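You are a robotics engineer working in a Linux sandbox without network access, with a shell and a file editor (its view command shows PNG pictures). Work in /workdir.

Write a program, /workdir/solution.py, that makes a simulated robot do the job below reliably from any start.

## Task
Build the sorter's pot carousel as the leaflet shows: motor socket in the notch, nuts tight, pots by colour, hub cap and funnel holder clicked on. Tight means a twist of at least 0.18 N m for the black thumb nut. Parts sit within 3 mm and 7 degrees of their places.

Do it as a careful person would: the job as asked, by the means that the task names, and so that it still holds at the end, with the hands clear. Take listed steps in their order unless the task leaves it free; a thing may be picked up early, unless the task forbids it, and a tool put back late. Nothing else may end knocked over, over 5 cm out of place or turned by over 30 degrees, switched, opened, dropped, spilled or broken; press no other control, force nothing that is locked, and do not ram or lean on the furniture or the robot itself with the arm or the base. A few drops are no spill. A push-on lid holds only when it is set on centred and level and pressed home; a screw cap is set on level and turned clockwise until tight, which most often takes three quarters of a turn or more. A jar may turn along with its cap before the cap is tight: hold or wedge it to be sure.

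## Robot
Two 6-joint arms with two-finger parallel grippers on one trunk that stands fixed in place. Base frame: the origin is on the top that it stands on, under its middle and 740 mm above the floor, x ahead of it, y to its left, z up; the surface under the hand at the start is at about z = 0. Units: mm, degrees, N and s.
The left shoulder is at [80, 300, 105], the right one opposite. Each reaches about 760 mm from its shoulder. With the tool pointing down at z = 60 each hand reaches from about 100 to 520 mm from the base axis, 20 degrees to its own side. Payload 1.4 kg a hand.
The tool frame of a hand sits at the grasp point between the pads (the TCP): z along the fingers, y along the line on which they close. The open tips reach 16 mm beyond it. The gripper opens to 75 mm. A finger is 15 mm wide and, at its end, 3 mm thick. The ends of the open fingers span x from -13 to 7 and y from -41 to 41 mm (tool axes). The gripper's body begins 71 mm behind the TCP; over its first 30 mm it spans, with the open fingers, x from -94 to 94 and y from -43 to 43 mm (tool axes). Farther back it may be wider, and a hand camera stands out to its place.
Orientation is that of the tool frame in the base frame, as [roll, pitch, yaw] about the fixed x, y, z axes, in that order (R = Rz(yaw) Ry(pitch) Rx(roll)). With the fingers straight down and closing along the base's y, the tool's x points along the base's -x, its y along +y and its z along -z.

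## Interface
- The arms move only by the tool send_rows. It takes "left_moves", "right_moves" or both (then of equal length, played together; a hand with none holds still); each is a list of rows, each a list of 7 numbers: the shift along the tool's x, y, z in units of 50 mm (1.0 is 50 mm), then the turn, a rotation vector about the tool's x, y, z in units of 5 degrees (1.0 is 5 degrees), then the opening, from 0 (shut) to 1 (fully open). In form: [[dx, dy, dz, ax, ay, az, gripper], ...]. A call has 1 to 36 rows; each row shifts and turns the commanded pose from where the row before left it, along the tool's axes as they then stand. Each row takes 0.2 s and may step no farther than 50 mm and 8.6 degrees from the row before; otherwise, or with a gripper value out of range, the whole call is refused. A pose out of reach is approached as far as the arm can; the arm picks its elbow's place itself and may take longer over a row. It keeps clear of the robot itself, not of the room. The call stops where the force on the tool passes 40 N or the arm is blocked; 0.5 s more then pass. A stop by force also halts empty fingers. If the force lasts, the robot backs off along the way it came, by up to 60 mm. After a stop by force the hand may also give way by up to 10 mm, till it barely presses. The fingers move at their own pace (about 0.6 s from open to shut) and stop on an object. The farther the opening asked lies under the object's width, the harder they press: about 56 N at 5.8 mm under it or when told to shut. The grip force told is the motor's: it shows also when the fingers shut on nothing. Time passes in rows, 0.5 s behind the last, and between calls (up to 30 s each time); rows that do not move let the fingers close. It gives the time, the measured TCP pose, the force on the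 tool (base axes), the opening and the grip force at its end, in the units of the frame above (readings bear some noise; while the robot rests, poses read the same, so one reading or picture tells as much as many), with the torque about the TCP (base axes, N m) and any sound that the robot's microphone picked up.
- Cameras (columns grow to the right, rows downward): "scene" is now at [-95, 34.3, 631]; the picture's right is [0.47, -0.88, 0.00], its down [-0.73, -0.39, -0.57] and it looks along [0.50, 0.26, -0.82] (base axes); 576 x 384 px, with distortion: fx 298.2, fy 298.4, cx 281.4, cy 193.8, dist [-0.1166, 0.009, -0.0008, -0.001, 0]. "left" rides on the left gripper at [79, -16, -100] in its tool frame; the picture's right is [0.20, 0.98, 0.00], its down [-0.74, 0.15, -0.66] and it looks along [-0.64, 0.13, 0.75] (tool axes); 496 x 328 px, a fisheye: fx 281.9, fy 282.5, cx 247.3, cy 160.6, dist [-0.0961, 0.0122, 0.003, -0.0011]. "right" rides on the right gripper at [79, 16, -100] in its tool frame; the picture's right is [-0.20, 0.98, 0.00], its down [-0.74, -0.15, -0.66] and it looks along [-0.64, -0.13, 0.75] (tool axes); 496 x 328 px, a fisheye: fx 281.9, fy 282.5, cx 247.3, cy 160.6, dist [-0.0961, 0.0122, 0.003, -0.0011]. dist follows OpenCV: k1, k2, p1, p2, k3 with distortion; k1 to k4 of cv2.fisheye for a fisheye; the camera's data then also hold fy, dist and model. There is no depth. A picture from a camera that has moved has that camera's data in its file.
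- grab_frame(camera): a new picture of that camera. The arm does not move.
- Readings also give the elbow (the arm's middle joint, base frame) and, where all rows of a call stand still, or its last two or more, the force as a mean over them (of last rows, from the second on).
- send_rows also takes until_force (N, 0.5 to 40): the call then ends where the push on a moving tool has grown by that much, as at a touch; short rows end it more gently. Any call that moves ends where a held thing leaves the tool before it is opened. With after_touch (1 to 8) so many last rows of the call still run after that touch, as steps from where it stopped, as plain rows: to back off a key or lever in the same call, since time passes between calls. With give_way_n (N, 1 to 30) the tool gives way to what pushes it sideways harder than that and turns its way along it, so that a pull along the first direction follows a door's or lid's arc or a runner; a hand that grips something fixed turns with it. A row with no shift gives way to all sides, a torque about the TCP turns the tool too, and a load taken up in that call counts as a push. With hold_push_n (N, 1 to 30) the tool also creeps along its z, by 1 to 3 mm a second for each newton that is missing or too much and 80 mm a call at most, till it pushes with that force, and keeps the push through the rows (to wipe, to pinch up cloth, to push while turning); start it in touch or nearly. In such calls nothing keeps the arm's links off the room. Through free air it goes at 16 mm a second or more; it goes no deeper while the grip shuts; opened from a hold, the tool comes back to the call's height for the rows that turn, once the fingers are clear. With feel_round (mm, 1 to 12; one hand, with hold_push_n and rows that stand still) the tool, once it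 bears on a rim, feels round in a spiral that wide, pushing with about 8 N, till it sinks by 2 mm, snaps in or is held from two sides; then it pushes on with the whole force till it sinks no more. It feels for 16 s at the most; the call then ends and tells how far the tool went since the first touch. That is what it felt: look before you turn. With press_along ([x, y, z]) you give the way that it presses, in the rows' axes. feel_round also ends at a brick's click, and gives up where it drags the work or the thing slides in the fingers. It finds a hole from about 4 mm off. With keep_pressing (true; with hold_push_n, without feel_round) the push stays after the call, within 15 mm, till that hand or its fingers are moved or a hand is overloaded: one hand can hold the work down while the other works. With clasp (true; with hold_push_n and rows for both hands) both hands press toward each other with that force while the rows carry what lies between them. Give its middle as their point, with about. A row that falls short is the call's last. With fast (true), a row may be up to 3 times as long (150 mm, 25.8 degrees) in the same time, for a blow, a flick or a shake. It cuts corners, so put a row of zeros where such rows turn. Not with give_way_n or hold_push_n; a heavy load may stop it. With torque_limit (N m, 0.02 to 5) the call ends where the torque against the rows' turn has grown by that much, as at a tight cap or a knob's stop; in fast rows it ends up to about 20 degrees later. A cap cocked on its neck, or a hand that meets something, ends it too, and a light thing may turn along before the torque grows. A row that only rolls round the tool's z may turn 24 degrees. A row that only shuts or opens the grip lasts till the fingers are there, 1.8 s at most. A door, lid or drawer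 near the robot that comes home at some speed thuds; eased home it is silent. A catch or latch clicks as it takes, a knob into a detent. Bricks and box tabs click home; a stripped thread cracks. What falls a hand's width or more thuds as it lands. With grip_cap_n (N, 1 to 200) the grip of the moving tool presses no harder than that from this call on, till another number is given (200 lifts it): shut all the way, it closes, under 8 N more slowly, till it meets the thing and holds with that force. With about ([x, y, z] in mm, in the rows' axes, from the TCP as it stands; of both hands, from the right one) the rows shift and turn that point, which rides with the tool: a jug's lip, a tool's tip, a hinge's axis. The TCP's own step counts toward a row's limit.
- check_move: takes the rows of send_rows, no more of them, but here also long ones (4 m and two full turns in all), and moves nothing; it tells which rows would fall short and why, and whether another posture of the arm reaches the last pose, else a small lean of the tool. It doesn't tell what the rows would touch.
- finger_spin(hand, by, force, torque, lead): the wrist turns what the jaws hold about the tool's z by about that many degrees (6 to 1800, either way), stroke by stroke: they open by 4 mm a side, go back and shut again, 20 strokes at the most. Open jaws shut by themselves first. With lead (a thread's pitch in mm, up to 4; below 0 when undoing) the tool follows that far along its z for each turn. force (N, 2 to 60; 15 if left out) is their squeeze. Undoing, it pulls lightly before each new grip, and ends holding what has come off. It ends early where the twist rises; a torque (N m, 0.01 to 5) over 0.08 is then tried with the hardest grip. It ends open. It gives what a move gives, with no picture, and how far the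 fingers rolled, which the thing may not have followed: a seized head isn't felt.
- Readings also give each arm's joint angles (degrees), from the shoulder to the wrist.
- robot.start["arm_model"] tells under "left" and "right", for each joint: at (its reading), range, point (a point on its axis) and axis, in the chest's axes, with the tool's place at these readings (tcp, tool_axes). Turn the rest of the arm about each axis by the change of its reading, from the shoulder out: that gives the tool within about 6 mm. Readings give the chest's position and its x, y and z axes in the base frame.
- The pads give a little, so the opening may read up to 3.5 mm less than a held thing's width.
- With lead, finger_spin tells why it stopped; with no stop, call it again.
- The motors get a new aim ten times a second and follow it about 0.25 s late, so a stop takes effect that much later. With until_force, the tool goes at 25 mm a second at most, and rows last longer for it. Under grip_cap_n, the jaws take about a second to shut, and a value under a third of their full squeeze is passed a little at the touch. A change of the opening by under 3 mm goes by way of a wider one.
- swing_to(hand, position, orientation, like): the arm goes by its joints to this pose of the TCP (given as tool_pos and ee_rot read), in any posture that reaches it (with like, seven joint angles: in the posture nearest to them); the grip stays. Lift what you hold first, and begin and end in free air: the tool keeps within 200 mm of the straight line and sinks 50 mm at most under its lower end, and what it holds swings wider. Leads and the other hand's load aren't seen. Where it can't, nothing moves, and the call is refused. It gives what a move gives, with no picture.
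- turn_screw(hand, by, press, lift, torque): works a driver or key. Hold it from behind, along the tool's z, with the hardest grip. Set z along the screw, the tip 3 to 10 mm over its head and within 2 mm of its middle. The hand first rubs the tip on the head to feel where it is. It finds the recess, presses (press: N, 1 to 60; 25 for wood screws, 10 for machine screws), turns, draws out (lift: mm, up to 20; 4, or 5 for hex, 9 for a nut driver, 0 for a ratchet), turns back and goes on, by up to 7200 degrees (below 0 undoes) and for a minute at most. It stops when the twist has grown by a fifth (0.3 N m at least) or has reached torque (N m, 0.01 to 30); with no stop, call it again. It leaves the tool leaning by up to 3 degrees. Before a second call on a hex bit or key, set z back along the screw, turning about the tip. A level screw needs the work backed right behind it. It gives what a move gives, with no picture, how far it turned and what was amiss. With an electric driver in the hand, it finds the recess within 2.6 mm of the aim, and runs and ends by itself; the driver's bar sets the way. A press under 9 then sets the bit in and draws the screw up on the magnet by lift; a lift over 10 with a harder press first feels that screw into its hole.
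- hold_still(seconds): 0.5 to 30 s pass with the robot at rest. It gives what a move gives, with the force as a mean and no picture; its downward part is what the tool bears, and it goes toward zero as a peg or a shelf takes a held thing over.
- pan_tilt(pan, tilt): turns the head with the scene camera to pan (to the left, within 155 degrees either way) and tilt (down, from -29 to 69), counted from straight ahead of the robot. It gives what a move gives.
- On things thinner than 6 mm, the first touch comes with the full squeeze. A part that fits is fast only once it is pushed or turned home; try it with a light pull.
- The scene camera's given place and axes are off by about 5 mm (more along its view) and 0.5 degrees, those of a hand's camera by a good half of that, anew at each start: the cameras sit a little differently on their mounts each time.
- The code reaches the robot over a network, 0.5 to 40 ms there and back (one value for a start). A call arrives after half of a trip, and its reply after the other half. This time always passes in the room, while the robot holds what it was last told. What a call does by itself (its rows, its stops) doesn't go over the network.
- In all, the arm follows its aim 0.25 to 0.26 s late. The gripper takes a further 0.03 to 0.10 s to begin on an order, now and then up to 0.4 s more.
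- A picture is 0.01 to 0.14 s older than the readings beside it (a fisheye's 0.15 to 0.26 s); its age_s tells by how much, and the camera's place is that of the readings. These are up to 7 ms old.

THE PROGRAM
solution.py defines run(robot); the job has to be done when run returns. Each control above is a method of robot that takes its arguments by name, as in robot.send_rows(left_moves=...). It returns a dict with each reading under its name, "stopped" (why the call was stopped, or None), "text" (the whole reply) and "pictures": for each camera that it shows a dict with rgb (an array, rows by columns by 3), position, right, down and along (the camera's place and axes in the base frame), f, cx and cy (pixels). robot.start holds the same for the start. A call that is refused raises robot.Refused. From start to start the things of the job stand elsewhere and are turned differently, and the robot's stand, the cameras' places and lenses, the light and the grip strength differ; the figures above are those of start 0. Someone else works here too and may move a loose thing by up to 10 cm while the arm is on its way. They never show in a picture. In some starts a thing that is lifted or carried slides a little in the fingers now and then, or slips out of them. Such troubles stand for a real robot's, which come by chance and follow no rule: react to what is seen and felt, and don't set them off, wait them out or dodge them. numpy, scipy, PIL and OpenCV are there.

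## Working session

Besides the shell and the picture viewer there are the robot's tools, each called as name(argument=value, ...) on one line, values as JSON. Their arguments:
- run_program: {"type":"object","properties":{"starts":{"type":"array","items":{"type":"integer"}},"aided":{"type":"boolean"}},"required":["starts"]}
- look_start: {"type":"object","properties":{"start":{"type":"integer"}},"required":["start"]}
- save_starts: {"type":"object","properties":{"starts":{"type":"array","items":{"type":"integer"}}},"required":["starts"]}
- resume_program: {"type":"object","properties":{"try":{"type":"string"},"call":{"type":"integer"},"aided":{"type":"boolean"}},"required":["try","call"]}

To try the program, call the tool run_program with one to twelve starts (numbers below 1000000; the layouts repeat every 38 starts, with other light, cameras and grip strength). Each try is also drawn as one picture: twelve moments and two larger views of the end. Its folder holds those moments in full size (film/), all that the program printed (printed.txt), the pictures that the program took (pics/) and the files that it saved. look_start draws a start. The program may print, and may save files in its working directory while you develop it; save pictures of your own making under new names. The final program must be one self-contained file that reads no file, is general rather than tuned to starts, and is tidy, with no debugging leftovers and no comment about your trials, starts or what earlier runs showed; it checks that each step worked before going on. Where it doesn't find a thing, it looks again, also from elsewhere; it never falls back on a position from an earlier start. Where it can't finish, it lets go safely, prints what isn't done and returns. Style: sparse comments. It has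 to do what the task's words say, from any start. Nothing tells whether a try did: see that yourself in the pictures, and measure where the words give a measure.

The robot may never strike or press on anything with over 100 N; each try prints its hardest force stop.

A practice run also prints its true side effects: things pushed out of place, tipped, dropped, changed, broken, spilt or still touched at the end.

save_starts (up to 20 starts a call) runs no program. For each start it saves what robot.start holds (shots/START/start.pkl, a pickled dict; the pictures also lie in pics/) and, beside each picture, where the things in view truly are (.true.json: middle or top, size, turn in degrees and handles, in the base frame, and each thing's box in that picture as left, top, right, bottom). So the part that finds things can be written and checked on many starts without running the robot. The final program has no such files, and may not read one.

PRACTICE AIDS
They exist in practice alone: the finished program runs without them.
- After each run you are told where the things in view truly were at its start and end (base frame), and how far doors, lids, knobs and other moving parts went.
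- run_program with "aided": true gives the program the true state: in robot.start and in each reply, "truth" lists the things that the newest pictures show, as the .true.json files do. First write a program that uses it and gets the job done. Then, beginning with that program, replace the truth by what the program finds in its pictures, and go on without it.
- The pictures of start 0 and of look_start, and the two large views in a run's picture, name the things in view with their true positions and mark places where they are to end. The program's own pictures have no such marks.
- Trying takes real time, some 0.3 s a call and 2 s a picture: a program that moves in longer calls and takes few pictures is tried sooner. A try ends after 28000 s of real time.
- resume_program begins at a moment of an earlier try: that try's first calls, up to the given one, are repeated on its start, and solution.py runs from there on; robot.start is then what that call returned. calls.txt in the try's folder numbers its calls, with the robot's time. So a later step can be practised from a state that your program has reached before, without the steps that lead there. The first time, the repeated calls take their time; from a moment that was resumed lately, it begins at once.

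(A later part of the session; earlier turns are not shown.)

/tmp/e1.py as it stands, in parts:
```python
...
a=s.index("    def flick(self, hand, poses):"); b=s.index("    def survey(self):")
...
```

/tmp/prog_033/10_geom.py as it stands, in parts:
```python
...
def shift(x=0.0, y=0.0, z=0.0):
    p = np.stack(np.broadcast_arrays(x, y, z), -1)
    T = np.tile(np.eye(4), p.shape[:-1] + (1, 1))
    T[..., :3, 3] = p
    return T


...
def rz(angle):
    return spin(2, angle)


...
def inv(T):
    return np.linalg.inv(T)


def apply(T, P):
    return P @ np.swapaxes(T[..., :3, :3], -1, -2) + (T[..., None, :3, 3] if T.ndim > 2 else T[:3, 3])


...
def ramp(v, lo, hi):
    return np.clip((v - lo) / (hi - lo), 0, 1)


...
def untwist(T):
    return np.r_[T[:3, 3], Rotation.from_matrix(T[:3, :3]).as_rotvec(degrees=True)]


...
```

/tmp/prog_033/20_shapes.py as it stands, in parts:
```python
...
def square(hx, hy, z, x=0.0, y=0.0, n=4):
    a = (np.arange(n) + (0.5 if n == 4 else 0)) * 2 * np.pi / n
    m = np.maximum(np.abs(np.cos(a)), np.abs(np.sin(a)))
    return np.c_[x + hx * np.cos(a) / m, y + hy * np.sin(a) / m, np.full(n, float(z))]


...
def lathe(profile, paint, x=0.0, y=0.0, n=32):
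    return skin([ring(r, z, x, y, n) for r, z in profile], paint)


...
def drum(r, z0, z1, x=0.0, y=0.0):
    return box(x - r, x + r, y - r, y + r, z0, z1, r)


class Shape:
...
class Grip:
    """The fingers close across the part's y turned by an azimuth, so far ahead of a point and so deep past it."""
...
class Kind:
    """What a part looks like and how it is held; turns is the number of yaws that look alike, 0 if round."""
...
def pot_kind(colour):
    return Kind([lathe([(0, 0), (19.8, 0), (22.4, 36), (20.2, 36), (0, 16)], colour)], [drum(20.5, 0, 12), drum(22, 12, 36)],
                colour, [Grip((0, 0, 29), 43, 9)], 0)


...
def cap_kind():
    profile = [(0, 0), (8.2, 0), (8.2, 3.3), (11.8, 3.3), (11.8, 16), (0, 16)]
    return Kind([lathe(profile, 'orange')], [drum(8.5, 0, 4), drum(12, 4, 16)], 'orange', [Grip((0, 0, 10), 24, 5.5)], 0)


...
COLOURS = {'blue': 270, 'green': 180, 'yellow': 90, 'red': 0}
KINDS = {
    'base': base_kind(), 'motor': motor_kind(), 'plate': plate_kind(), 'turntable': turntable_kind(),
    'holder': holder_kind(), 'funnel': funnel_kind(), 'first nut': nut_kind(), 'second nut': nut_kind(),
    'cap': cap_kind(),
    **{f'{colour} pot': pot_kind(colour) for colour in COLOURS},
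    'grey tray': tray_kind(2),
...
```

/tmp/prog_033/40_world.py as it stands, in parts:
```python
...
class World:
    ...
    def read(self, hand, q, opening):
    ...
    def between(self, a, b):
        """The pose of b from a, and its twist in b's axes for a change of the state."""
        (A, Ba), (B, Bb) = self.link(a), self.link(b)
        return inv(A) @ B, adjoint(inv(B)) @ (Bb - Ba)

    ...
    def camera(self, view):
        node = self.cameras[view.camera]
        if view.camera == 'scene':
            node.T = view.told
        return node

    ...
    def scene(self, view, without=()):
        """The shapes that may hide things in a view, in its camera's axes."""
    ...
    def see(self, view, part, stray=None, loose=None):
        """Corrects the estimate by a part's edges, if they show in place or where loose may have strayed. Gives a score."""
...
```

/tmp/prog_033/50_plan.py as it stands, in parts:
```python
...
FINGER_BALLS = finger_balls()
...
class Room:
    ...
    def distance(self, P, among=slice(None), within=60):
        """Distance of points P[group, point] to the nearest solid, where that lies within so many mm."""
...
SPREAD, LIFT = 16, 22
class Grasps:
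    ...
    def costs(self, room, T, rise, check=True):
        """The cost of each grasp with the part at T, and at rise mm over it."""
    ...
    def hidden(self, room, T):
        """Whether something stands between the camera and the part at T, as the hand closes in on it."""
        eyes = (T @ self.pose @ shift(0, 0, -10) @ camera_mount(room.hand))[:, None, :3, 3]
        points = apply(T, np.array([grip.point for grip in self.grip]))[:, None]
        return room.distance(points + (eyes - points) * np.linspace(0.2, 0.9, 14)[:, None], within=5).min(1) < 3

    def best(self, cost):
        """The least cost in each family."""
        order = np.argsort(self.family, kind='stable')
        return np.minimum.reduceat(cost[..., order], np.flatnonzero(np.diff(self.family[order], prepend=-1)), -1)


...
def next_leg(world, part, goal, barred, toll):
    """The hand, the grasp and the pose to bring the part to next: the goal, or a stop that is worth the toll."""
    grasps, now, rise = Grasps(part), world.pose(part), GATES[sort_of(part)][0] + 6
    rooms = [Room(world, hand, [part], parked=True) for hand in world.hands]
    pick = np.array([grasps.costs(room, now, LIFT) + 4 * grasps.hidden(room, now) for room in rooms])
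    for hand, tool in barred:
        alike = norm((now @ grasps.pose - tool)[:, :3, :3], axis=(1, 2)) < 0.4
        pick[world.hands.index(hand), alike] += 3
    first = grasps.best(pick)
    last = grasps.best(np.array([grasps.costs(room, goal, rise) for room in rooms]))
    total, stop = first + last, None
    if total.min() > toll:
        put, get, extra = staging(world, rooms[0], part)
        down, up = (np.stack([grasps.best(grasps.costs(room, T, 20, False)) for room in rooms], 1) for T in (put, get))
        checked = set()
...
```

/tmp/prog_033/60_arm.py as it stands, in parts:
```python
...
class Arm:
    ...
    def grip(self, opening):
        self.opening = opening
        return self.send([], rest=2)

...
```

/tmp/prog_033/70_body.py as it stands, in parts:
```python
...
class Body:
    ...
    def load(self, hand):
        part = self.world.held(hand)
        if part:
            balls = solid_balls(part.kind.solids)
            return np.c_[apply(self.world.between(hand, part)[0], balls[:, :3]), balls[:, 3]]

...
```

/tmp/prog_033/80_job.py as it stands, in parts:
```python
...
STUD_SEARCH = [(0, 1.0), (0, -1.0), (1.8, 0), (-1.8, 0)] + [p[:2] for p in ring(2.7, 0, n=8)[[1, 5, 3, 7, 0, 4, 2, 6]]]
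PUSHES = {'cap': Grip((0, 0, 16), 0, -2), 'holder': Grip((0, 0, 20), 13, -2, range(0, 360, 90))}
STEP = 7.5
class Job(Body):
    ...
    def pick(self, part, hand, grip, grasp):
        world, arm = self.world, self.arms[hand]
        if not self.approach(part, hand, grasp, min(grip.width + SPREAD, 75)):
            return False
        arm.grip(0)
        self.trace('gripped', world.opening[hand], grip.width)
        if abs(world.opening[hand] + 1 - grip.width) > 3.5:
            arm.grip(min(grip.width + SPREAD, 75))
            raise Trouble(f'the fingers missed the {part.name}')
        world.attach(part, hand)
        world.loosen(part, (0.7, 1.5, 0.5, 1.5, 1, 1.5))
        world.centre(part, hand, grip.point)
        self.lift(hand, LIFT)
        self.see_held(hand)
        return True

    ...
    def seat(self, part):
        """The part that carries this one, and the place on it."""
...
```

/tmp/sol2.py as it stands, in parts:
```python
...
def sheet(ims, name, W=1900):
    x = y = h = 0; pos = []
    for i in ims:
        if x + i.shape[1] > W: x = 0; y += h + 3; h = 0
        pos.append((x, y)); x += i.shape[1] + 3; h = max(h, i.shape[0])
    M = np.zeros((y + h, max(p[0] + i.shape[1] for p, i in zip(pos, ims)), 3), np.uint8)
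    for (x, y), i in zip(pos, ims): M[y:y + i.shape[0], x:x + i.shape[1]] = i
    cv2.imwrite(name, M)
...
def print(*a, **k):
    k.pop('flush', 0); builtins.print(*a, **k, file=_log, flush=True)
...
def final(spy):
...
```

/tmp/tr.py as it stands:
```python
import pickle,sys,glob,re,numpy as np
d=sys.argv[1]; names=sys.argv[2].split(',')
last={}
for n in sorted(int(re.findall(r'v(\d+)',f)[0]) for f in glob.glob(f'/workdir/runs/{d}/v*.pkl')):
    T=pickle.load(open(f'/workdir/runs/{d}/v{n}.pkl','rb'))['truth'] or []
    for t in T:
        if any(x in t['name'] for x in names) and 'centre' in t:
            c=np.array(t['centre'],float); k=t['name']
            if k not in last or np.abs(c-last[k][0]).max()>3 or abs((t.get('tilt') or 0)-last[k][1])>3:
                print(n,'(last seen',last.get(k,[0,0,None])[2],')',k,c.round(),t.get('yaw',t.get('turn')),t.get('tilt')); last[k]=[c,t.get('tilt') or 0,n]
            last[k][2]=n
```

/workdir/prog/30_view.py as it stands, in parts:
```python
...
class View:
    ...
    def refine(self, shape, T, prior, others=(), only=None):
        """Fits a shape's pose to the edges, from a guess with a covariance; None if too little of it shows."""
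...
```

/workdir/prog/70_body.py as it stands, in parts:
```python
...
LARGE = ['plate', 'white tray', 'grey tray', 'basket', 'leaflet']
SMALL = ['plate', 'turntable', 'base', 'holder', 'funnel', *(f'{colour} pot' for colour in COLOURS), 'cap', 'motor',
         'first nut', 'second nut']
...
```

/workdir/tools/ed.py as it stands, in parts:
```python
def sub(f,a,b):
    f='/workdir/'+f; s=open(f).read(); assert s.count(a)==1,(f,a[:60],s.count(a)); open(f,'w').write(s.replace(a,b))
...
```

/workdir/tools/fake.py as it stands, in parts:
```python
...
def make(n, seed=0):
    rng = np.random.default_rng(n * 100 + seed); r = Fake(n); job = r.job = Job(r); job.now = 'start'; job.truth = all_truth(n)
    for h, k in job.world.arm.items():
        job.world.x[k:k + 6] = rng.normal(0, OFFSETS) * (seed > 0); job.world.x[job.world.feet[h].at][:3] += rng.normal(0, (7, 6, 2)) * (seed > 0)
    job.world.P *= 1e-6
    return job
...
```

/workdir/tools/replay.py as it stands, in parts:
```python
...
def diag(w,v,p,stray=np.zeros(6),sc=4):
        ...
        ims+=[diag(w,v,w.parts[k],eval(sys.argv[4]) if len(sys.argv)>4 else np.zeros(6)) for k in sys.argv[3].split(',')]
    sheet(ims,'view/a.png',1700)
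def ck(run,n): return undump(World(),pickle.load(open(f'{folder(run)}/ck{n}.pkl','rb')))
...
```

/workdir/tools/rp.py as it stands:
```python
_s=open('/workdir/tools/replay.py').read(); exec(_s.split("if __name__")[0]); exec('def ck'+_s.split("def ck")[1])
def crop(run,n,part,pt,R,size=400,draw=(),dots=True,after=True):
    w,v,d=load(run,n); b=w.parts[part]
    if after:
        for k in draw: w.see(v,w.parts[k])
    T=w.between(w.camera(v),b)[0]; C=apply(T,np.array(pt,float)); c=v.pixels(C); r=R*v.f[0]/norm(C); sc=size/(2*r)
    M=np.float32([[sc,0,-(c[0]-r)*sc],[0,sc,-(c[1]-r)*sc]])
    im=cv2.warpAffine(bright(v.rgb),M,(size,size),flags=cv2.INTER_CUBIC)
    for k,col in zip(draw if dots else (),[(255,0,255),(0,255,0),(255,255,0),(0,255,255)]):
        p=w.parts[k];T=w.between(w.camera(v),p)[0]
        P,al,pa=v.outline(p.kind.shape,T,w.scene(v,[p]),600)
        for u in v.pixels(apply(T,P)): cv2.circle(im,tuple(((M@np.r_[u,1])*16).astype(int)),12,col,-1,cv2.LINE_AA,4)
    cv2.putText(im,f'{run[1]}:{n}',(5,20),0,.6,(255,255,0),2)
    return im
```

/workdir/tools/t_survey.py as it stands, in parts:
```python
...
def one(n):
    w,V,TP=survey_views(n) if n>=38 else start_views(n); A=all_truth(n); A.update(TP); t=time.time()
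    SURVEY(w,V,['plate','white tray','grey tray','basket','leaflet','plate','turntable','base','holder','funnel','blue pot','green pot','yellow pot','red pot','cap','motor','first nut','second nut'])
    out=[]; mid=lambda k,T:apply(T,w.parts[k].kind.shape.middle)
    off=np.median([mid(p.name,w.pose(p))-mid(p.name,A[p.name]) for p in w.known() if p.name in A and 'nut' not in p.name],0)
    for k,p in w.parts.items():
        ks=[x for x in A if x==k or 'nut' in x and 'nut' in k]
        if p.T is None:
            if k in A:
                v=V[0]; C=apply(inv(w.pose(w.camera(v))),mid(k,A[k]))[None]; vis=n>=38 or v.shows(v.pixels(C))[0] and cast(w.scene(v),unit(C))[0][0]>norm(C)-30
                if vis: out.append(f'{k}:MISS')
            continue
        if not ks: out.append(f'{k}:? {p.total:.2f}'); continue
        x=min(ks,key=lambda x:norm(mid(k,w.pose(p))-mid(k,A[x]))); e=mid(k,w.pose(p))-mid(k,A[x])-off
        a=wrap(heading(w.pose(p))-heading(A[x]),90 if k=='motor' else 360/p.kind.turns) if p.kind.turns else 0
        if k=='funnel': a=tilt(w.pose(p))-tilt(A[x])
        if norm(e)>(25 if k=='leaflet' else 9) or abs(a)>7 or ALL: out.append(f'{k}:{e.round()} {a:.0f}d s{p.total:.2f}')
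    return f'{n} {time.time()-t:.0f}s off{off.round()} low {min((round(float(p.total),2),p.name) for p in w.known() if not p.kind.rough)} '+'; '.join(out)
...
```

```bash
cd /workdir && export OMP_NUM_THREADS=1 OPENBLAS_NUM_THREADS=1; cat > /tmp/a.py <<'EOF'
exec(open('/workdir/tools/rp.py').read())
ims=[]
for run,p,ns in (((33,116),'blue pot',(406,410,413,417,422,430)),((33,116),'green pot',(434,436,439)),((33,150),'blue pot',(379,384,387))):
    for n in ns:
        w,v,d=load(run,n); im=diag(w,v,w.parts[p],sc=3); im=cv2.resize(im,None,fx=400/max(im.shape),fy=400/max(im.shape),interpolation=cv2.INTER_AREA); cv2.putText(im,f'{run[1]}:{n}',(5,20),0,.6,(255,255,0),2); ims.append(im)
sheet(ims,'view/a.png',1620)
EOF
python3 /tmp/a.py | cut -c1-250
```

```text
blue pot score 0.54 surprise 2.2 n 409 [ 0.6  -0.07  1.07  0.16 -0.14 -0.3 ] {'blue/blue': (212, 0.54), 'none/blue': (197, 0.54)}
blue pot score 0.54 surprise 3.5 n 235 [ 0.58 -0.16  0.27  0.07 -0.03  0.69] {'blue/blue': (120, 0.61), 'none/blue': (115, 0.51)}
blue pot score 0.46 surprise 0.5 n 235 [ 0.29  0.1  -0.2   0.17 -0.17  0.36] {'blue/blue': (120, 0.53), 'blue/dark': (30, 0.57), 'none/blue': (85, 0.39)}
blue pot score 0.50 surprise 0.9 n 233 [ 0.32  0.36 -0.38  0.24  0.05 -0.32] {'yellow/blue': (7, 0.73), 'none/blue': (15, 0.99), 'blue/plain': (67, 0.28), 'blue/blue': (119, 0.55), 'blue/dark': (25, 0.71)}
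blue pot score 0.51 surprise 1.4 n 233 [ 0.36  0.58 -0.62  0.25 -0.04 -0.2 ] {'yellow/blue': (4, 0.67), 'none/blue': (11, 1.0), 'blue/plain': (73, 0.31), 'blue/blue': (119, 0.54), 'blue/dark': (26, 0.75)}
blue pot score 0.70 surprise 15.4 n 370 [-1.25 -0.63  0.93  3.49  3.61  0.19] {'blue/blue': (219, 0.56), 'yellow/blue': (13, 0.84), 'blue/plain': (115, 0.68), 'none/blue': (25, 1.0)}
green pot score 0.50 surprise 3.1 n 392 [ 0.78 -3.8   1.52  0.4   0.31 -3.74] {'green/green': (214, 0.54), 'none/green': (180, 0.49)}
green pot score 0.37 surprise 1.1 n 232 [-0.77 -1.26 -0.16 -0.4  -0.    3.03] {'green/green': (116, 0.35), 'none/green': (116, 0.38)}
green pot score 0.47 surprise 0.8 n 234 [ 0.05 -2.55  0.55  0.6   0.26 -0.32] {'green/dark': (23, 0.81), 'green/green': (120, 0.58), 'none/green': (90, 0.34)}
blue pot score 0.60 surprise 1.5 n 438 [-0.02  0.3  -0.14  0.25  0.03 -0.1 ] {'yellow/blue': (25, 1.0), 'none/blue': (4, 1.0), 'blue/plain': (132, 0.45), 'blue/blue': (229, 0.56), 'blue/dark': (47, 0.84)}
blue pot score 0.68 surprise 0.6 n 400 [-0.19 -0.03  0.04  0.03  0.24 -0.05] {'blue/blue': (226, 0.55), 'yellow/blue': (27, 1.0), 'blue/dark': (38, 0.5), 'blue/plain': (107, 0.75)}
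blue pot score 0.38 surprise 17.5 n 359 [3.05 0.01 0.76 1.88 3.35 0.1 ] {'blue/blue': (203, 0.38), 'yellow/blue': (19, 1.0), 'blue/plain': (131, 0.32)}
```

View /workdir/view/a.png

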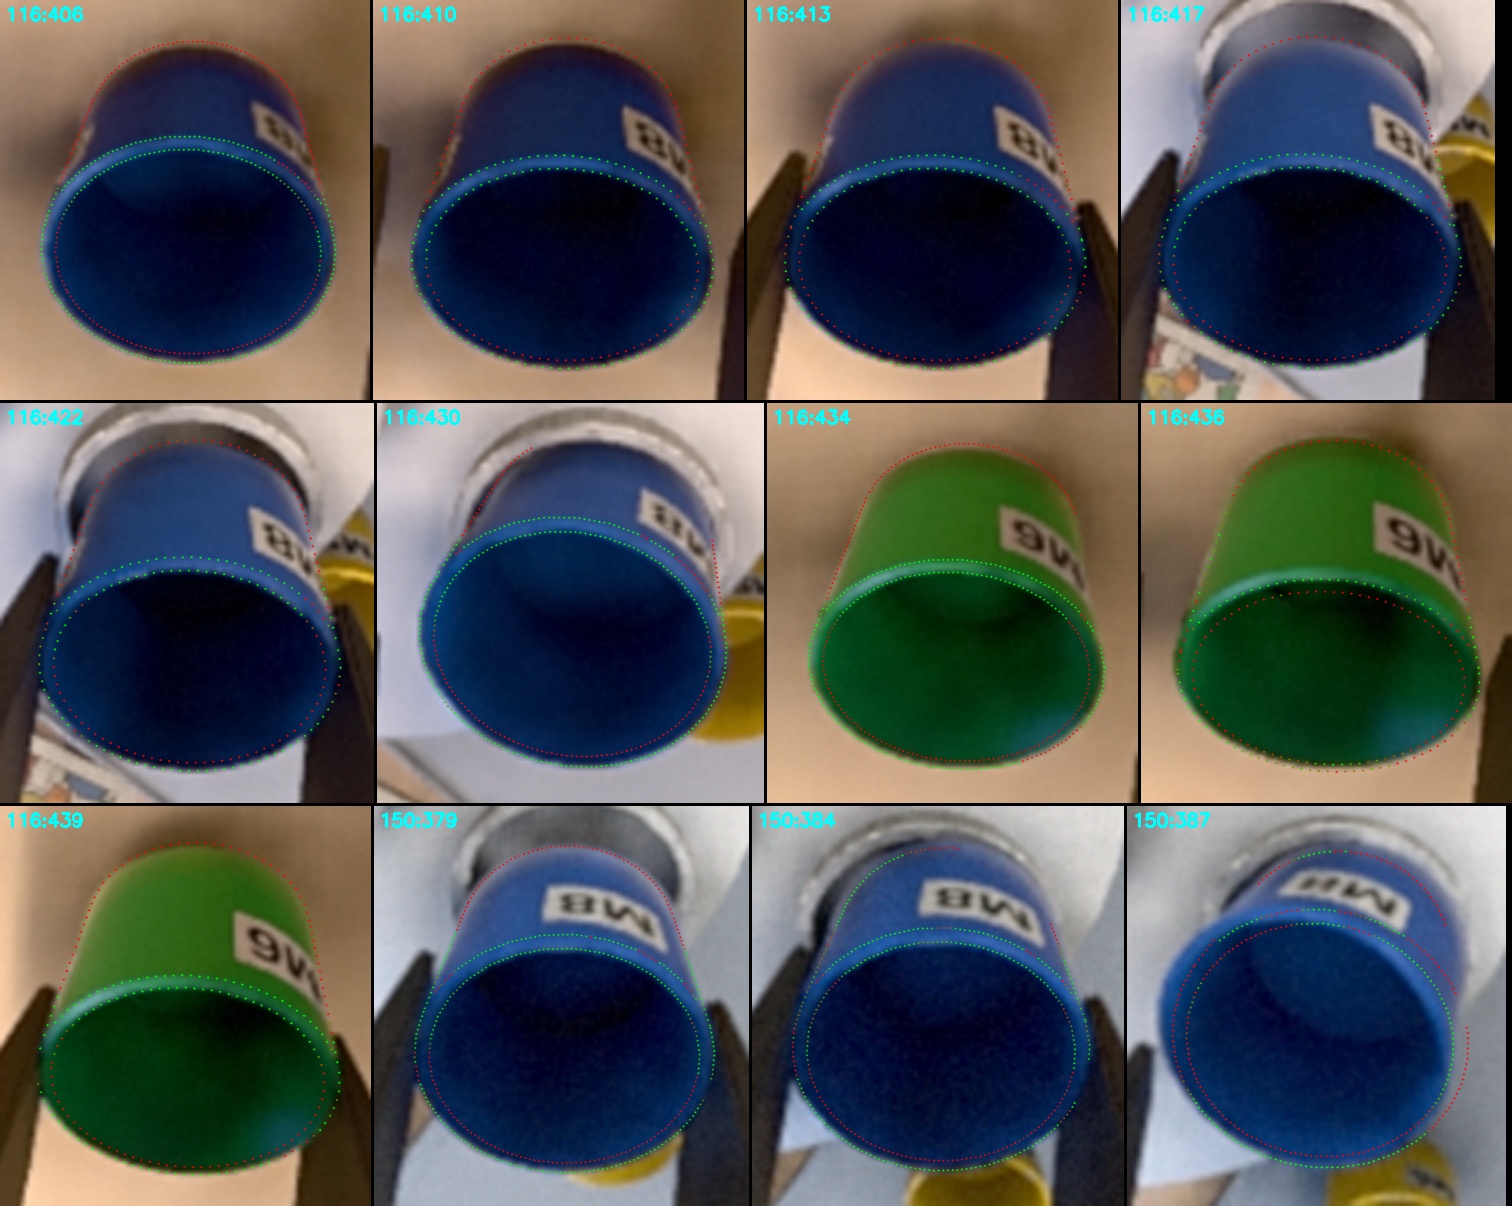

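```bash
cd /workdir && cat > /tmp/ps.py <<'EOF'
import glob,re,sys,numpy as np
num=lambda s:[float(x) for x in re.findall(r'-?\d+\.?\d*',s)]
for f in sorted(sum((glob.glob(f'/workdir/runs/0{r}_start*') for r in sys.argv[1:]),[])):
    L=open(f+'/log.txt').read(); fin=re.search('FINAL.*',L); s=''
    for c,body in re.findall(r'CK \d+ (\w+) pot(.*?)(?=\nCK|\Z)',L,re.S):
        ev=[]
        for l in body.split('\n'):
            if ' gate ' in l: e=num(l.split('] [')[-1]); ev.append(f'g{np.hypot(*e[:2]):.1f}/{e[2]:.1f}')
            if ' released ' in l: e=num(l.split('[')[-1]); ev.append(f'R{np.hypot(*e[:2]):.1f}/{e[2]:.1f}/{np.hypot(*e[3:5]):.0f}')
            if 'heard: pop' in l: ev.append('POP')
        t=fin and re.search(c[:4].ljust(4)+r' \[.*?\] t(\d+)',fin[0]); s+=f' | {c[0]} '+' '.join(ev)+(f' T{t[1]}' if t and t[1]!='0' else '')
    print(f[-12:].replace('_start',':').split('/')[-1],s)
EOF
python3 /tmp/ps.py 29 33
```

```text
029:102  | b g0.4/3.9 R1.1/1.9/1 | g g1.1/6.4 g1.6/4.9 R1.5/1.4/3 | y g1.3/5.5 R1.0/0.5/3 | r g0.9/3.2 R0.0/1.7/2
029:105  | b g0.8/4.8 R0.2/2.2/1 | g g0.4/5.1 R1.1/2.1/1 | y g1.8/4.2 R1.3/3.0/2 | r g0.3/2.7 R0.3/2.3/1
029:111  | b g0.7/2.8 R0.8/2.0/1 | g g1.3/6.0 R1.3/2.8/1 | y g0.8/4.6 R1.1/1.9/2 | r g1.4/3.3 R1.0/2.5/1
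029:113 
029:80 
029:83  | b g1.0/3.7 R0.4/3.9/1 | g g0.9/3.9 R1.0/3.2/0 | y g0.8/6.0 R1.2/3.5/1 | r g0.3/2.6 R1.1/1.5/2
029:85 
029:87  | b g0.5/5.4 R0.2/2.5/1 | g g1.1/2.9 R0.7/3.1/2 | y g0.3/3.8 R1.5/2.1/0 | r g1.7/7.6 g1.1/6.9 g1.2/7.0 g1.8/7.6 g0.1/4.8 R0.8/1.8/1
029:93  | b g0.9/2.2 R0.8/2.2/0 | g g1.0/2.7 R1.2/2.0/1 | y g0.7/4.0 R1.2/1.4/3 | r g0.6/3.6 R0.9/1.0/2
029:94  | b g0.6/6.1 R0.8/2.0/1 | g g1.2/7.2 g0.3/3.6 R1.7/1.2/2 | y g0.7/7.4 g0.1/6.5 g0.8/10.5 g0.6/4.8 R0.2/0.3/2 | r g1.3/4.8 R1.4/1.0/3
029:96  | b g1.4/1.6 R1.7/1.7/0 | g g0.5/4.0 R0.7/1.2/2 | y g1.1/7.6 g0.6/6.9 g0.2/4.4 R0.7/0.9/1 | r g1.0/3.6 R0.6/1.0/1
029:97  | b g1.1/2.6 R1.2/1.9/1 | g g0.4/3.8 R1.0/1.6/0 | y g0.4/4.1 R1.0/1.7/1 | r g0.3/3.2 R0.4/1.7/1
033:116  | b POP g2.5/6.9 g1.2/5.6 R1.0/4.5/4 T6 | g g1.2/3.8 R0.9/1.3/2 | y  T5
033:118  | b g2.3/2.8 R1.0/2.5/1 | g g1.0/2.7 R1.1/2.4/0 | y g0.9/2.9 R2.2/3.1/1 | r g1.6/1.9 R2.6/1.8/2
033:122  | b g0.4/5.0 R0.3/2.4/2 | g g1.8/8.6 g0.8/2.1 R0.7/1.8/1 | y g0.6/2.9 R1.1/2.5/1 | r g0.5/3.0 R1.7/1.6/0
033:123  | b g0.4/4.8 R1.0/1.3/2 | g g1.1/2.6 R1.0/2.6/1 | y g0.5/4.3 R1.2/2.1/1 | r g0.4/4.2 R1.3/1.2/2
033:124  | b g0.8/2.1 R1.2/2.2/0 | g g0.8/3.8 R0.7/1.1/3 | y g0.4/3.2 R1.6/1.9/2 | r g0.4/3.3 R0.6/2.0/1
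033:136  | b POP
033:137  | b g0.8/2.8 R0.7/2.0/0 | g g1.3/1.8 R1.0/2.2/0 | y g1.7/5.6 R1.6/3.2/1 | r g0.7/3.5 R0.6/2.4/1
033:141  | b g0.6/4.4 R1.4/2.8/1 | g g2.1/6.1 R1.6/1.6/1 | y g1.2/2.0 R0.7/0.7/1 | r g0.9/3.1 R0.4/1.6/1
033:144  | b POP g1.3/8.4 g1.7/2.1 R1.1/3.2/2 | g g1.5/6.5 g0.5/2.2 R2.0/2.0/2 | y g0.9/2.7 R0.9/0.6/2 | r g1.6/2.8 R1.7/2.4/1
033:146  | b g1.9/4.0 R1.6/2.2/1 | g g0.4/3.1 R0.5/2.3/0 | y g2.2/2.2 R2.6/1.9/0 | r g0.9/4.5 R0.9/1.7/1
033:150  | b POP g3.4/5.3 R2.8/3.0/1 R6.3/3.1/11 R3.3/3.8/13 g0.7/1.5 R0.2/0.7/2 | g g0.5/4.6 R0.7/0.6/2 | y g0.4/1.8 R1.4/1.4/3 | r g0.7/4.0 R0.4/2.0/1
033:151  | b POP g1.3/5.2 R1.5/2.3/2 | g g0.3/1.8 R1.1/1.1/3 | y g0.8/1.6 R0.9/1.2/1 | r g0.7/3.6 R2.2/2.1/3
```

```bash
cd /workdir && export OMP_NUM_THREADS=1 OPENBLAS_NUM_THREADS=1
grep -n "sky" prog/30_view.py; ls runs/029_start83 | grep -vE '^(v|o|ck)[0-9]' ; cat > /tmp/pc.py <<'EOF'
exec(open('/workdir/tools/rp.py').read())
import re
CASES=[]
for f in sorted(glob.glob('/workdir/runs/033_start*'))+sorted(glob.glob('/workdir/runs/029_start*')):
    run=(int(f.split('/')[-1][:3]),int(f.split('start')[-1])); L=open(f+'/log.txt').read()
    for c,body in re.findall(r'CK \d+ (\w+) pot(.*?)(?=\nCK|\Z)',L,re.S):
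        m=re.findall(r'\[(\d+)\] released',body)
        if m: CASES.append((run,int(m[-1]),c+' pot'))
def prep(cases):
    out=[]
    for run,n,name in cases:
        w,v,d=load(run,n); p=w.parts[name]; t=w.parts['turntable']
        for k in ('turntable','cap'): w.see(v,w.parts[k])
        out.append((run,n,name,w,v))
    return out
def measure(data,make):
    rows=[]; shapes={c:make(c) for c in COLOURS}
    for run,n,name,w,v in data:
        p=w.parts[name]; t=w.parts['turntable']; cam=w.camera(v)
        at=w.between(t,p)[0][:3,3]; a=np.round(np.degrees(np.arctan2(at[1],at[0]))/90)*90; seat=rz(a)@shift(59,0,4)
        eye=(inv(seat)@w.between(t,cam)[0])[:3,3]; seat=seat@rz(np.degrees(np.arctan2(eye[1],eye[0])))
        T=w.between(cam,t)[0]@seat
        f=v.refine(shapes[name.split()[0]],T,np.diag(np.square([2.5,2.5,4,4,4,.1])),w.scene(v,[p]))
        rows.append(np.r_[untwist(inv(T)@f.T)[:5],f.score])
    return np.array(rows)
def report(tag,R): print(tag,'med',np.median(R,0).round(2),'mad',(1.48*np.median(np.abs(R-np.median(R,0)),0)).round(2),flush=True)
EOF
cat > /tmp/a.py <<'EOF'
exec(open('/tmp/pc.py').read())
D=prep(CASES); print(len(D))
for rb,rt,ri,h in ((19.8,22.4,20.2,36),(19.8,22.8,20.6,36),(20.3,22.8,20.6,36),(20.3,23,20.6,36),(20.5,22.6,20.4,36)):
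    R=measure(D,lambda c:Shape([lathe([(0,0),(rb,0),(rt,h),(ri,h),(0,16)],c)])); report((rb,rt,ri,h),R)
    if rb==19.8 and rt==22.4:
        for c in COLOURS: report('  '+c,R[[d[2].startswith(c) for d in D]])
        print([(d[0][1],d[2][0],r.round(1)[2:5].tolist()) for d,r in zip(D,R) if np.hypot(r[3]-np.median(R[:,3]),r[4]-np.median(R[:,4]))>3.8])
EOF
time python3 /tmp/a.py
```

```text
91:                if self.fisheye:  # from close by, a glossy top may mirror the sky
calls.txt
film
film.png
log.txt
pics
printed.txt
solution.py
78
(19.8, 22.4, 20.2, 36) med [ 0.77 -0.13  1.83  0.09  0.72  0.77] mad [0.95 0.54 0.66 0.73 0.68 0.05]
  blue med [ 0.65 -0.09  1.88  0.06  1.08  0.74] mad [1.18 0.47 0.49 0.8  0.74 0.07]
  green med [ 0.78 -0.15  1.69  0.2   0.57  0.77] mad [0.95 0.49 0.57 0.7  0.65 0.04]
  yellow med [ 0.93 -0.02  1.85  0.14  0.41  0.78] mad [0.75 0.56 0.83 0.78 0.87 0.06]
  red med [ 0.3  -0.28  1.85 -0.24  0.61  0.78] mad [1.17 0.34 0.54 0.83 0.9  0.07]
[(116, 'b', [4.5, -5.2, 1.1]), (102, 'r', [2.5, -1.8, -3.6])]
(19.8, 22.8, 20.6, 36) med [-0.28 -0.05 -0.01  0.17  0.42  0.77] mad [0.9  0.48 0.6  0.58 0.71 0.05]
(20.3, 22.8, 20.6, 36) med [-0.66 -0.11 -0.16  0.1   0.66  0.78] mad [1.06 0.58 0.59 0.62 0.89 0.06]
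(20.3, 23, 20.6, 36) med [-1.41 -0.07 -1.18  0.18  0.73  0.78] mad [1.03 0.56 0.61 0.68 1.01 0.06]
(20.5, 22.6, 20.4, 36) med [-0.05 -0.1   0.81  0.11  0.77  0.77] mad [1.12 0.6  0.6  0.67 0.84 0.06]
real	0m42.558s
user	0m41.725s
sys	0m2.154s
```

```bash
cd /workdir && export OMP_NUM_THREADS=1 OPENBLAS_NUM_THREADS=1; cat > /tmp/e.py <<'EOF'
exec(open('/workdir/tools/ed.py').read())
sub('prog/20_shapes.py',"(19.8, 0), (22.4, 36), (20.2, 36), (0, 16)], colour)], [drum(20.5, 0, 12), drum(22, 12, 36)]","(19.7, 0), (22.8, 36), (20.6, 36), (0, 16)], colour)], [drum(20.5, 0, 12), drum(22.5, 12, 36)]")
sub('prog/20_shapes.py',"[Grip((0, 0, 29), 43, 9)]","[Grip((0, 0, 29), 45, 9)]")
sub('prog/20_shapes.py',"""    return Kind([lathe(profile, 'orange')], [drum(8.5, 0, 4), drum(12, 4, 16)], 'orange', [Grip((0, 0, 10), 24, 5.5)], 0)""",
"""    grips = [Grip((0, 0, 10), 23.6, 5.5), Grip((0, 0, 12), 23.6, 3, cost=1.5)]
    return Kind([lathe(profile, 'orange')], [drum(8.5, 0, 4), drum(12, 4, 16)], 'orange', grips, 0)""")
sub('prog/80_job.py',"Grip((0, 0, 20), 13, -2, range(0, 360, 90))","Grip((0, 0, 20), 13, -2)")
sub('prog/80_job.py',"if abs(world.opening[hand] + 1 - grip.width) > 3.5:","if not -4.5 < world.opening[hand] - grip.width < 0.3:")
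sub('prog/50_plan.py',"""    def best(self, cost):""","""    def pinching(self, room, T):
        \"\"\"How nearly the finger tips would catch something else, a tray's rim for one, as they close on the part at T.\"\"\"
        tips, gaps = FINGER_BALLS[FINGER_BALLS[:, 2] > 0], []
        for side in (1, -1):
            for closed in np.linspace(0, SPREAD, 4):
                P = (tips[:, :3] + np.outer((self.opening - closed) / 2, (0, 1, 0))[:, None]) * (1, side, 1)
                gaps.append((room.distance(apply(T @ self.pose, P), within=10) - tips[:, 3]).min(1))
        return ramp(np.min(gaps, 0), 2.5, -1)

    def best(self, cost):""")
sub('prog/50_plan.py',"""    pick = np.array([grasps.costs(room, now, LIFT) + 4 * grasps.hidden(room, now) for room in rooms])
""","""    pick = np.array([grasps.costs(room, now, LIFT) + 4 * grasps.hidden(room, now) for room in rooms])
    pick += 25 * grasps.pinching(rooms[0], now) ** 2
""")
EOF
python3 /tmp/e.py; cat > /tmp/a.py <<'EOF'
exec(open('/tmp/pc.py').read())
cases=[]
for s in (83,102,105):
    L=open(f'/workdir/runs/029_start{s}/log.txt').read(); L=L[L.index('blue pot  t='):]
    for n,txt in re.findall(r'  look (\d+) . (.*)',L):
        for c in COLOURS:
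            if re.search(c[:5]+r'\w* 0\.[6-9]',txt) and 'turnta' in txt.lower():
                w,v,d=load((29,s),int(n))
                if w.parts[c+' pot'].parent is w.parts['turntable']: cases.append(((29,s),int(n),c+' pot'))
D=prep(cases); R=measure(D,lambda c:KINDS[c+' pot'].shape)
for s in (83,102,105):
    for c in COLOURS: print(s,c,' '.join(f'{d[1]}:{r[2]:.1f}/{np.hypot(*r[3:5]):.0f}' for d,r in zip(D,R) if d[0][1]==s and d[2].startswith(c))[:200])
EOF
python3 /tmp/a.py; awk '/CK [0-9]* cap/,/CK [0-9]* green/' runs/033_start144/log.txt | grep -vE "look|settle" | cut -c1-120; grep -n "heard" runs/033_start144/log.txt
```

```text
CK 384 cap  t=847 cpu=75 real=1774
[384] leg cap left False
  find cap left [428. 551.  12.] yaw 4 tilt 0
[390] round 0.24
[391] gripped 22.5 24
[402] gate 9 [0 0] [ 0.31  0.43  7.35 -0.52  0.91 -0.12]
[407] gate 9 [0 0] [ 0.72  0.7   7.34 -0.59  0.78  0.07]
[412] gate 9 [0.97 0.  ] [ 1.27  0.33  7.29 -0.57  1.01 -0.34]
[417] gate 9 [0.   0.97] [ 0.29  1.66  7.19 -0.57  0.86 -0.08]
[422] gate 9 [-0.97  0.  ] [-1.44 -0.58  2.87 -1.11  1.57  0.18]
[424] press 5.6 [-2.12 -0.04 -0.67] None
   TEXT 425 send_rows heard: snap
[425] press 11.2 [-3.1   0.24 -2.17] snap
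[429] released 0.56 [-0.91 -0.58 -1.89 -0.35  0.09  0.08]
CK 429 blue pot  t=932 cpu=80 real=1889
[429] leg blue pot left False
  find blue pot left [124. 486.  19.] yaw 1 tilt 0
  find blue pot left [124. 486.  19.] yaw -2 tilt 0
[436] round 0.42
[437] gripped 43.6 43
   TEXT 447 send_rows heard: pop
[448] gate 8.7 [0 0] [ 0.92  0.9   8.36  0.96  0.62 -0.33]
   TEXT 449 send_rows heard: snap
[453] gate 8.7 [0 0] [-1.19 -1.19  2.07 -1.36  0.88  0.4 ]
[456] released 0.75 [-0.6  -0.94  3.2   1.68  0.17  0.44]
CK 456 green pot  t=984 cpu=83 real=1947
286:   TEXT 425 send_rows heard: snap
302:   TEXT 447 send_rows heard: pop
305:   TEXT 449 send_rows heard: snapTraceback (most recent call last):
  File "/tmp/a.py", line 10, in <module>
    D=prep(cases); R=measure(D,lambda c:KINDS[c+' pot'].shape)
                     ~~~~~~~^^^^^^^^^^^^^^^^^^^^^^^^^^^^^^^^^^
  File "<string>", line 24, in measure
AttributeError: 'NoneType' object has no attribute 'T'
```

```bash
cd /workdir && export OMP_NUM_THREADS=1 OPENBLAS_NUM_THREADS=1; sed -i 's/rows.append(np.r_\[untwist(inv(T)@f.T)\[:5\],f.score\])/rows.append(np.r_[untwist(inv(T)@f.T)[:5],f.score] if f and f.count>100 else np.full(6,np.nan))/' /tmp/pc.py; sed -i 's/and d\[2\].startswith(c))/and d[2].startswith(c) and r[5]>.6)/' /tmp/a.py; python3 /tmp/a.py; cat > /tmp/c.py <<'EOF'
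import pickle,glob,re
d='/workdir/runs/033_start144'
for n in sorted(int(re.findall(r'v(\d+)',f)[0]) for f in glob.glob(d+'/v*.pkl')):
    if n>420:
        t=[x for x in pickle.load(open(f'{d}/v{n}.pkl','rb'))['truth'] if 'cap' in x['name'] or 'turnt' in x['name']]
        if n<460 or n>555: print(n,[(x['name'][:4],x['centre'],x['tilt']) for x in t])
EOF
python3 /tmp/c.py
```

```text
83 blue 416:1.1/2 430:-0.2/5 432:2.6/1 436:1.3/2 439:2.6/1 453:0.9/2 458:0.4/4 461:0.8/2 495:1.0/2 498:1.2/2 507:1.1/2
83 green 428:-2.3/2 436:-0.2/1 441:-0.8/1 495:-0.6/0 498:-1.0/1 507:-0.7/2 525:-1.7/1 530:-1.1/0 536:-0.3/0
83 yellow 451:1.5/1 453:1.5/1 458:0.4/1 461:1.2/1 480:2.0/1 485:2.6/0 491:2.5/0 495:1.2/1 498:0.1/2 507:0.7/1
83 red 480:0.0/0 485:-0.1/0 491:-1.5/2 495:-1.0/1 498:-1.1/1 507:-1.2/1
102 blue 574:-0.7/3 579:-0.5/0 584:-0.5/1 587:-1.1/1 625:-0.7/2 627:-0.3/2 632:-0.5/1 635:-0.7/2 745:-1.9/1 751:-1.8/1
102 green 602:-0.1/1 604:-0.3/0 609:0.2/1 612:-0.3/0
102 yellow 614:0.1/1 625:-0.6/1 627:-0.9/1 632:0.5/0 635:-0.6/2
102 red 
105 blue 414:1.3/1 416:-0.2/1 421:-0.3/0 424:-0.3/1 436:1.1/1 438:-0.2/0 443:-0.2/0 446:0.6/1 462:0.3/1 464:0.0/0 469:0.5/1 472:0.5/1 508:0.0/4 510:-0.2/2
105 green 436:-0.6/1 438:-0.2/2 443:-0.4/1 446:0.1/2 472:-0.2/1
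105 yellow 462:1.8/2 464:0.7/3 472:0.8/3 508:-1.3/1 510:-0.9/3 515:-0.9/4 522:-0.6/3
105 red 508:-1.0/1 510:-1.4/1
422 [('turn', [302.0, 320.0, 98.0], 0), ('hub ', [302.0, 321.0, 121.0], 0)]
429 [('turn', [302.0, 320.0, 98.0], 0), ('hub ', [301.0, 320.0, 117.0], 0)]
431 [('turn', [302.0, 320.0, 98.0], 0), ('hub ', [301.0, 320.0, 117.0], 0)]
433 [('turn', [302.0, 320.0, 98.0], 0), ('hub ', [301.0, 320.0, 117.0], 0)]
436 [('turn', [302.0, 320.0, 98.0], 0), ('hub ', [301.0, 320.0, 117.0], 0)]
439 [('turn', [302.0, 320.0, 98.0], 0), ('hub ', [301.0, 320.0, 117.0], 0)]
441 [('turn', [302.0, 320.0, 98.0], 0), ('hub ', [301.0, 320.0, 117.0], 0)]
443 [('turn', [302.0, 320.0, 98.0], 0), ('hub ', [301.0, 320.0, 117.0], 0)]
448 [('turn', [302.0, 320.0, 99.0], 3), ('hub ', [302.0, 320.0, 118.0], 3)]
453 [('turn', [302.0, 320.0, 99.0], 3), ('hub ', [302.0, 320.0, 118.0], 3)]
456 [('turn', [301.0, 320.0, 98.0], 0), ('hub ', [302.0, 320.0, 118.0], 3)]
459 [('turn', [301.0, 320.0, 98.0], 0), ('hub ', [302.0, 320.0, 118.0], 3)]
560 [('turn', [301.0, 320.0, 98.0], 0), ('hub ', [302.0, 320.0, 118.0], 3)]
566 [('turn', [301.0, 320.0, 98.0], 0), ('hub ', [302.0, 320.0, 118.0], 3)]
```

```bash
cd /workdir && export OMP_NUM_THREADS=1 OPENBLAS_NUM_THREADS=1; cat > /tmp/c.py <<'EOF'
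import pickle,glob,re,sys
for s in (118,123,151,122,124,141,146,137):
    d=f'/workdir/runs/033_start{s}'; L=open(d+'/log.txt').read(); L=L[re.search(r'CK \d+ holder',L).start():]
    g=[int(x) for x in re.findall(r'\[(\d+)\] gate 15',L)][-1]; out=[]; last=None
    for n in sorted(int(re.findall(r'v(\d+)',f)[0]) for f in glob.glob(d+'/v*.pkl')):
        if n>=g:
            t=[x for x in pickle.load(open(f'{d}/v{n}.pkl','rb'))['truth'] if 'holder' in x['name']]
            if t and (t[0]['centre'][2],t[0]['tilt'])!=last: last=(t[0]['centre'][2],t[0]['tilt']); out.append((n,*last))
    print(s,out,'snap',re.findall(r'TEXT (\d+) send_rows heard: snap',L),'funnel',re.findall(r'CK (\d+) funnel',L),re.findall(r'gate 15.3 \[.*?\] (\[.*?\])',L)[-1], re.findall(r'released \S+ (\[.*?\])',L)[0])
EOF
python3 /tmp/c.py; python3 - <<'EOF'
import pickle
t=pickle.load(open('/workdir/runs/033_start141/final.pkl','rb'))
for x in t:
    if 'holder' in x['name'] or 'funnel' in x['name']: print(x)
EOF
ls start0/pics; python3 -c "
import json;d=json.load(open('/workdir/shots/0/pics/000_scene.true.json'));d=d if isinstance(d,list) else d.get('things',d)
for x in d:
    if 'holder' in str(x) or 'funnel' in str(x): print(str(x)[:400])"
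```

```text
118 [(460, 186.0, 2), (468, 181.0, 1), (499, 180.0, 1)] snap ['464'] funnel ['468'] [ 0.59  0.08  5.55  0.33 -1.75  0.06] [ 0.6  -0.02  0.18  0.27 -1.3   0.13]
123 [(495, 192.0, 1), (503, 181.0, 0), (551, 180.0, 2)] snap ['499'] funnel ['503'] [-0.32 -0.12 10.54  0.09  1.11  0.12] [-0.42 -0.4   0.34 -0.18  0.31 -0.14]
151 [(550, 185.0, 5), (558, 181.0, 1), (585, 180.0, 2), (587, 181.0, 1)] snap ['554'] funnel ['558'] [-0.17  0.91  6.16 -3.37 -3.67  0.4 ] [-0.41  1.55  0.31 -0.42 -0.39  0.44]
122 [(493, 192.0, 1), (501, 181.0, 0), (529, 180.0, 2)] snap ['497'] funnel ['501'] [-0.14  0.47 10.53  0.66  1.08  0.08] [-0.41  0.1  -0.23  0.02  0.21  0.02]
124 [(453, 188.0, 3), (460, 181.0, 0), (492, 180.0, 2)] snap ['456'] funnel ['460'] [-0.03 -0.32  6.57 -2.65  0.93  0.1 ] [-0.12  0.08  0.23  0.15 -0.01  0.21]
141 [(576, 188.0, 4), (583, 182.0, 0), (616, 180.0, 3)] snap ['579'] funnel ['583'] [ 0.29 -0.04  8.7  -2.21 -2.75  0.1 ] [-0.7  -0.24  1.61  0.49 -0.11 -0.31]
146 [(487, 190.0, 1), (494, 181.0, 0), (524, 180.0, 2)] snap ['490'] funnel ['494'] [-0.65 -0.01  8.31 -0.13  1.13  0.43] [-0.62  0.04 -0.32 -0.08  0.22  0.22]
137 [(519, 187.0, 4), (526, 181.0, 0), (561, 180.0, 2)] snap ['522'] funnel ['526'] [ 0.01 -0.33  6.17 -3.85 -0.2  -0.01] [ 0.12 -0.2   0.32 -0.37  0.22  0.14]
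{'name': 'feed funnel', 'centre': [286.0, 179.0, 167.0], 'size': [48.0, 48.0, 46.0], 'yaw': 93.0, 'tilt': 3, 'foot_top_z': [143.0, 192.0]}
{'name': 'funnel holder', 'centre': [269.0, 179.0, 180.0], 'size': [91.0, 54.0, 20.0], 'yaw': 180.0, 'tilt': 3, 'foot_top_z': [168.0, 193.0]}
000_left.json
000_left.png
000_right.json
000_right.png
000_scene.json
000_scene.png
{'name': 'feed funnel', 'centre': [438.0, -21.0, 31.0], 'size': [48.0, 48.0, 46.0], 'yaw': -90.0, 'tilt': 0, 'foot_top_z': [8.0, 54.0], 'box': [389, 169, 410, 188]}
{'name': 'funnel holder', 'centre': [435.0, 97.0, 14.0], 'size': [91.0, 54.0, 20.0], 'yaw': -90.0, 'tilt': 0, 'foot_top_z': [4.0, 24.0], 'box': [336, 160, 371, 182]}
```

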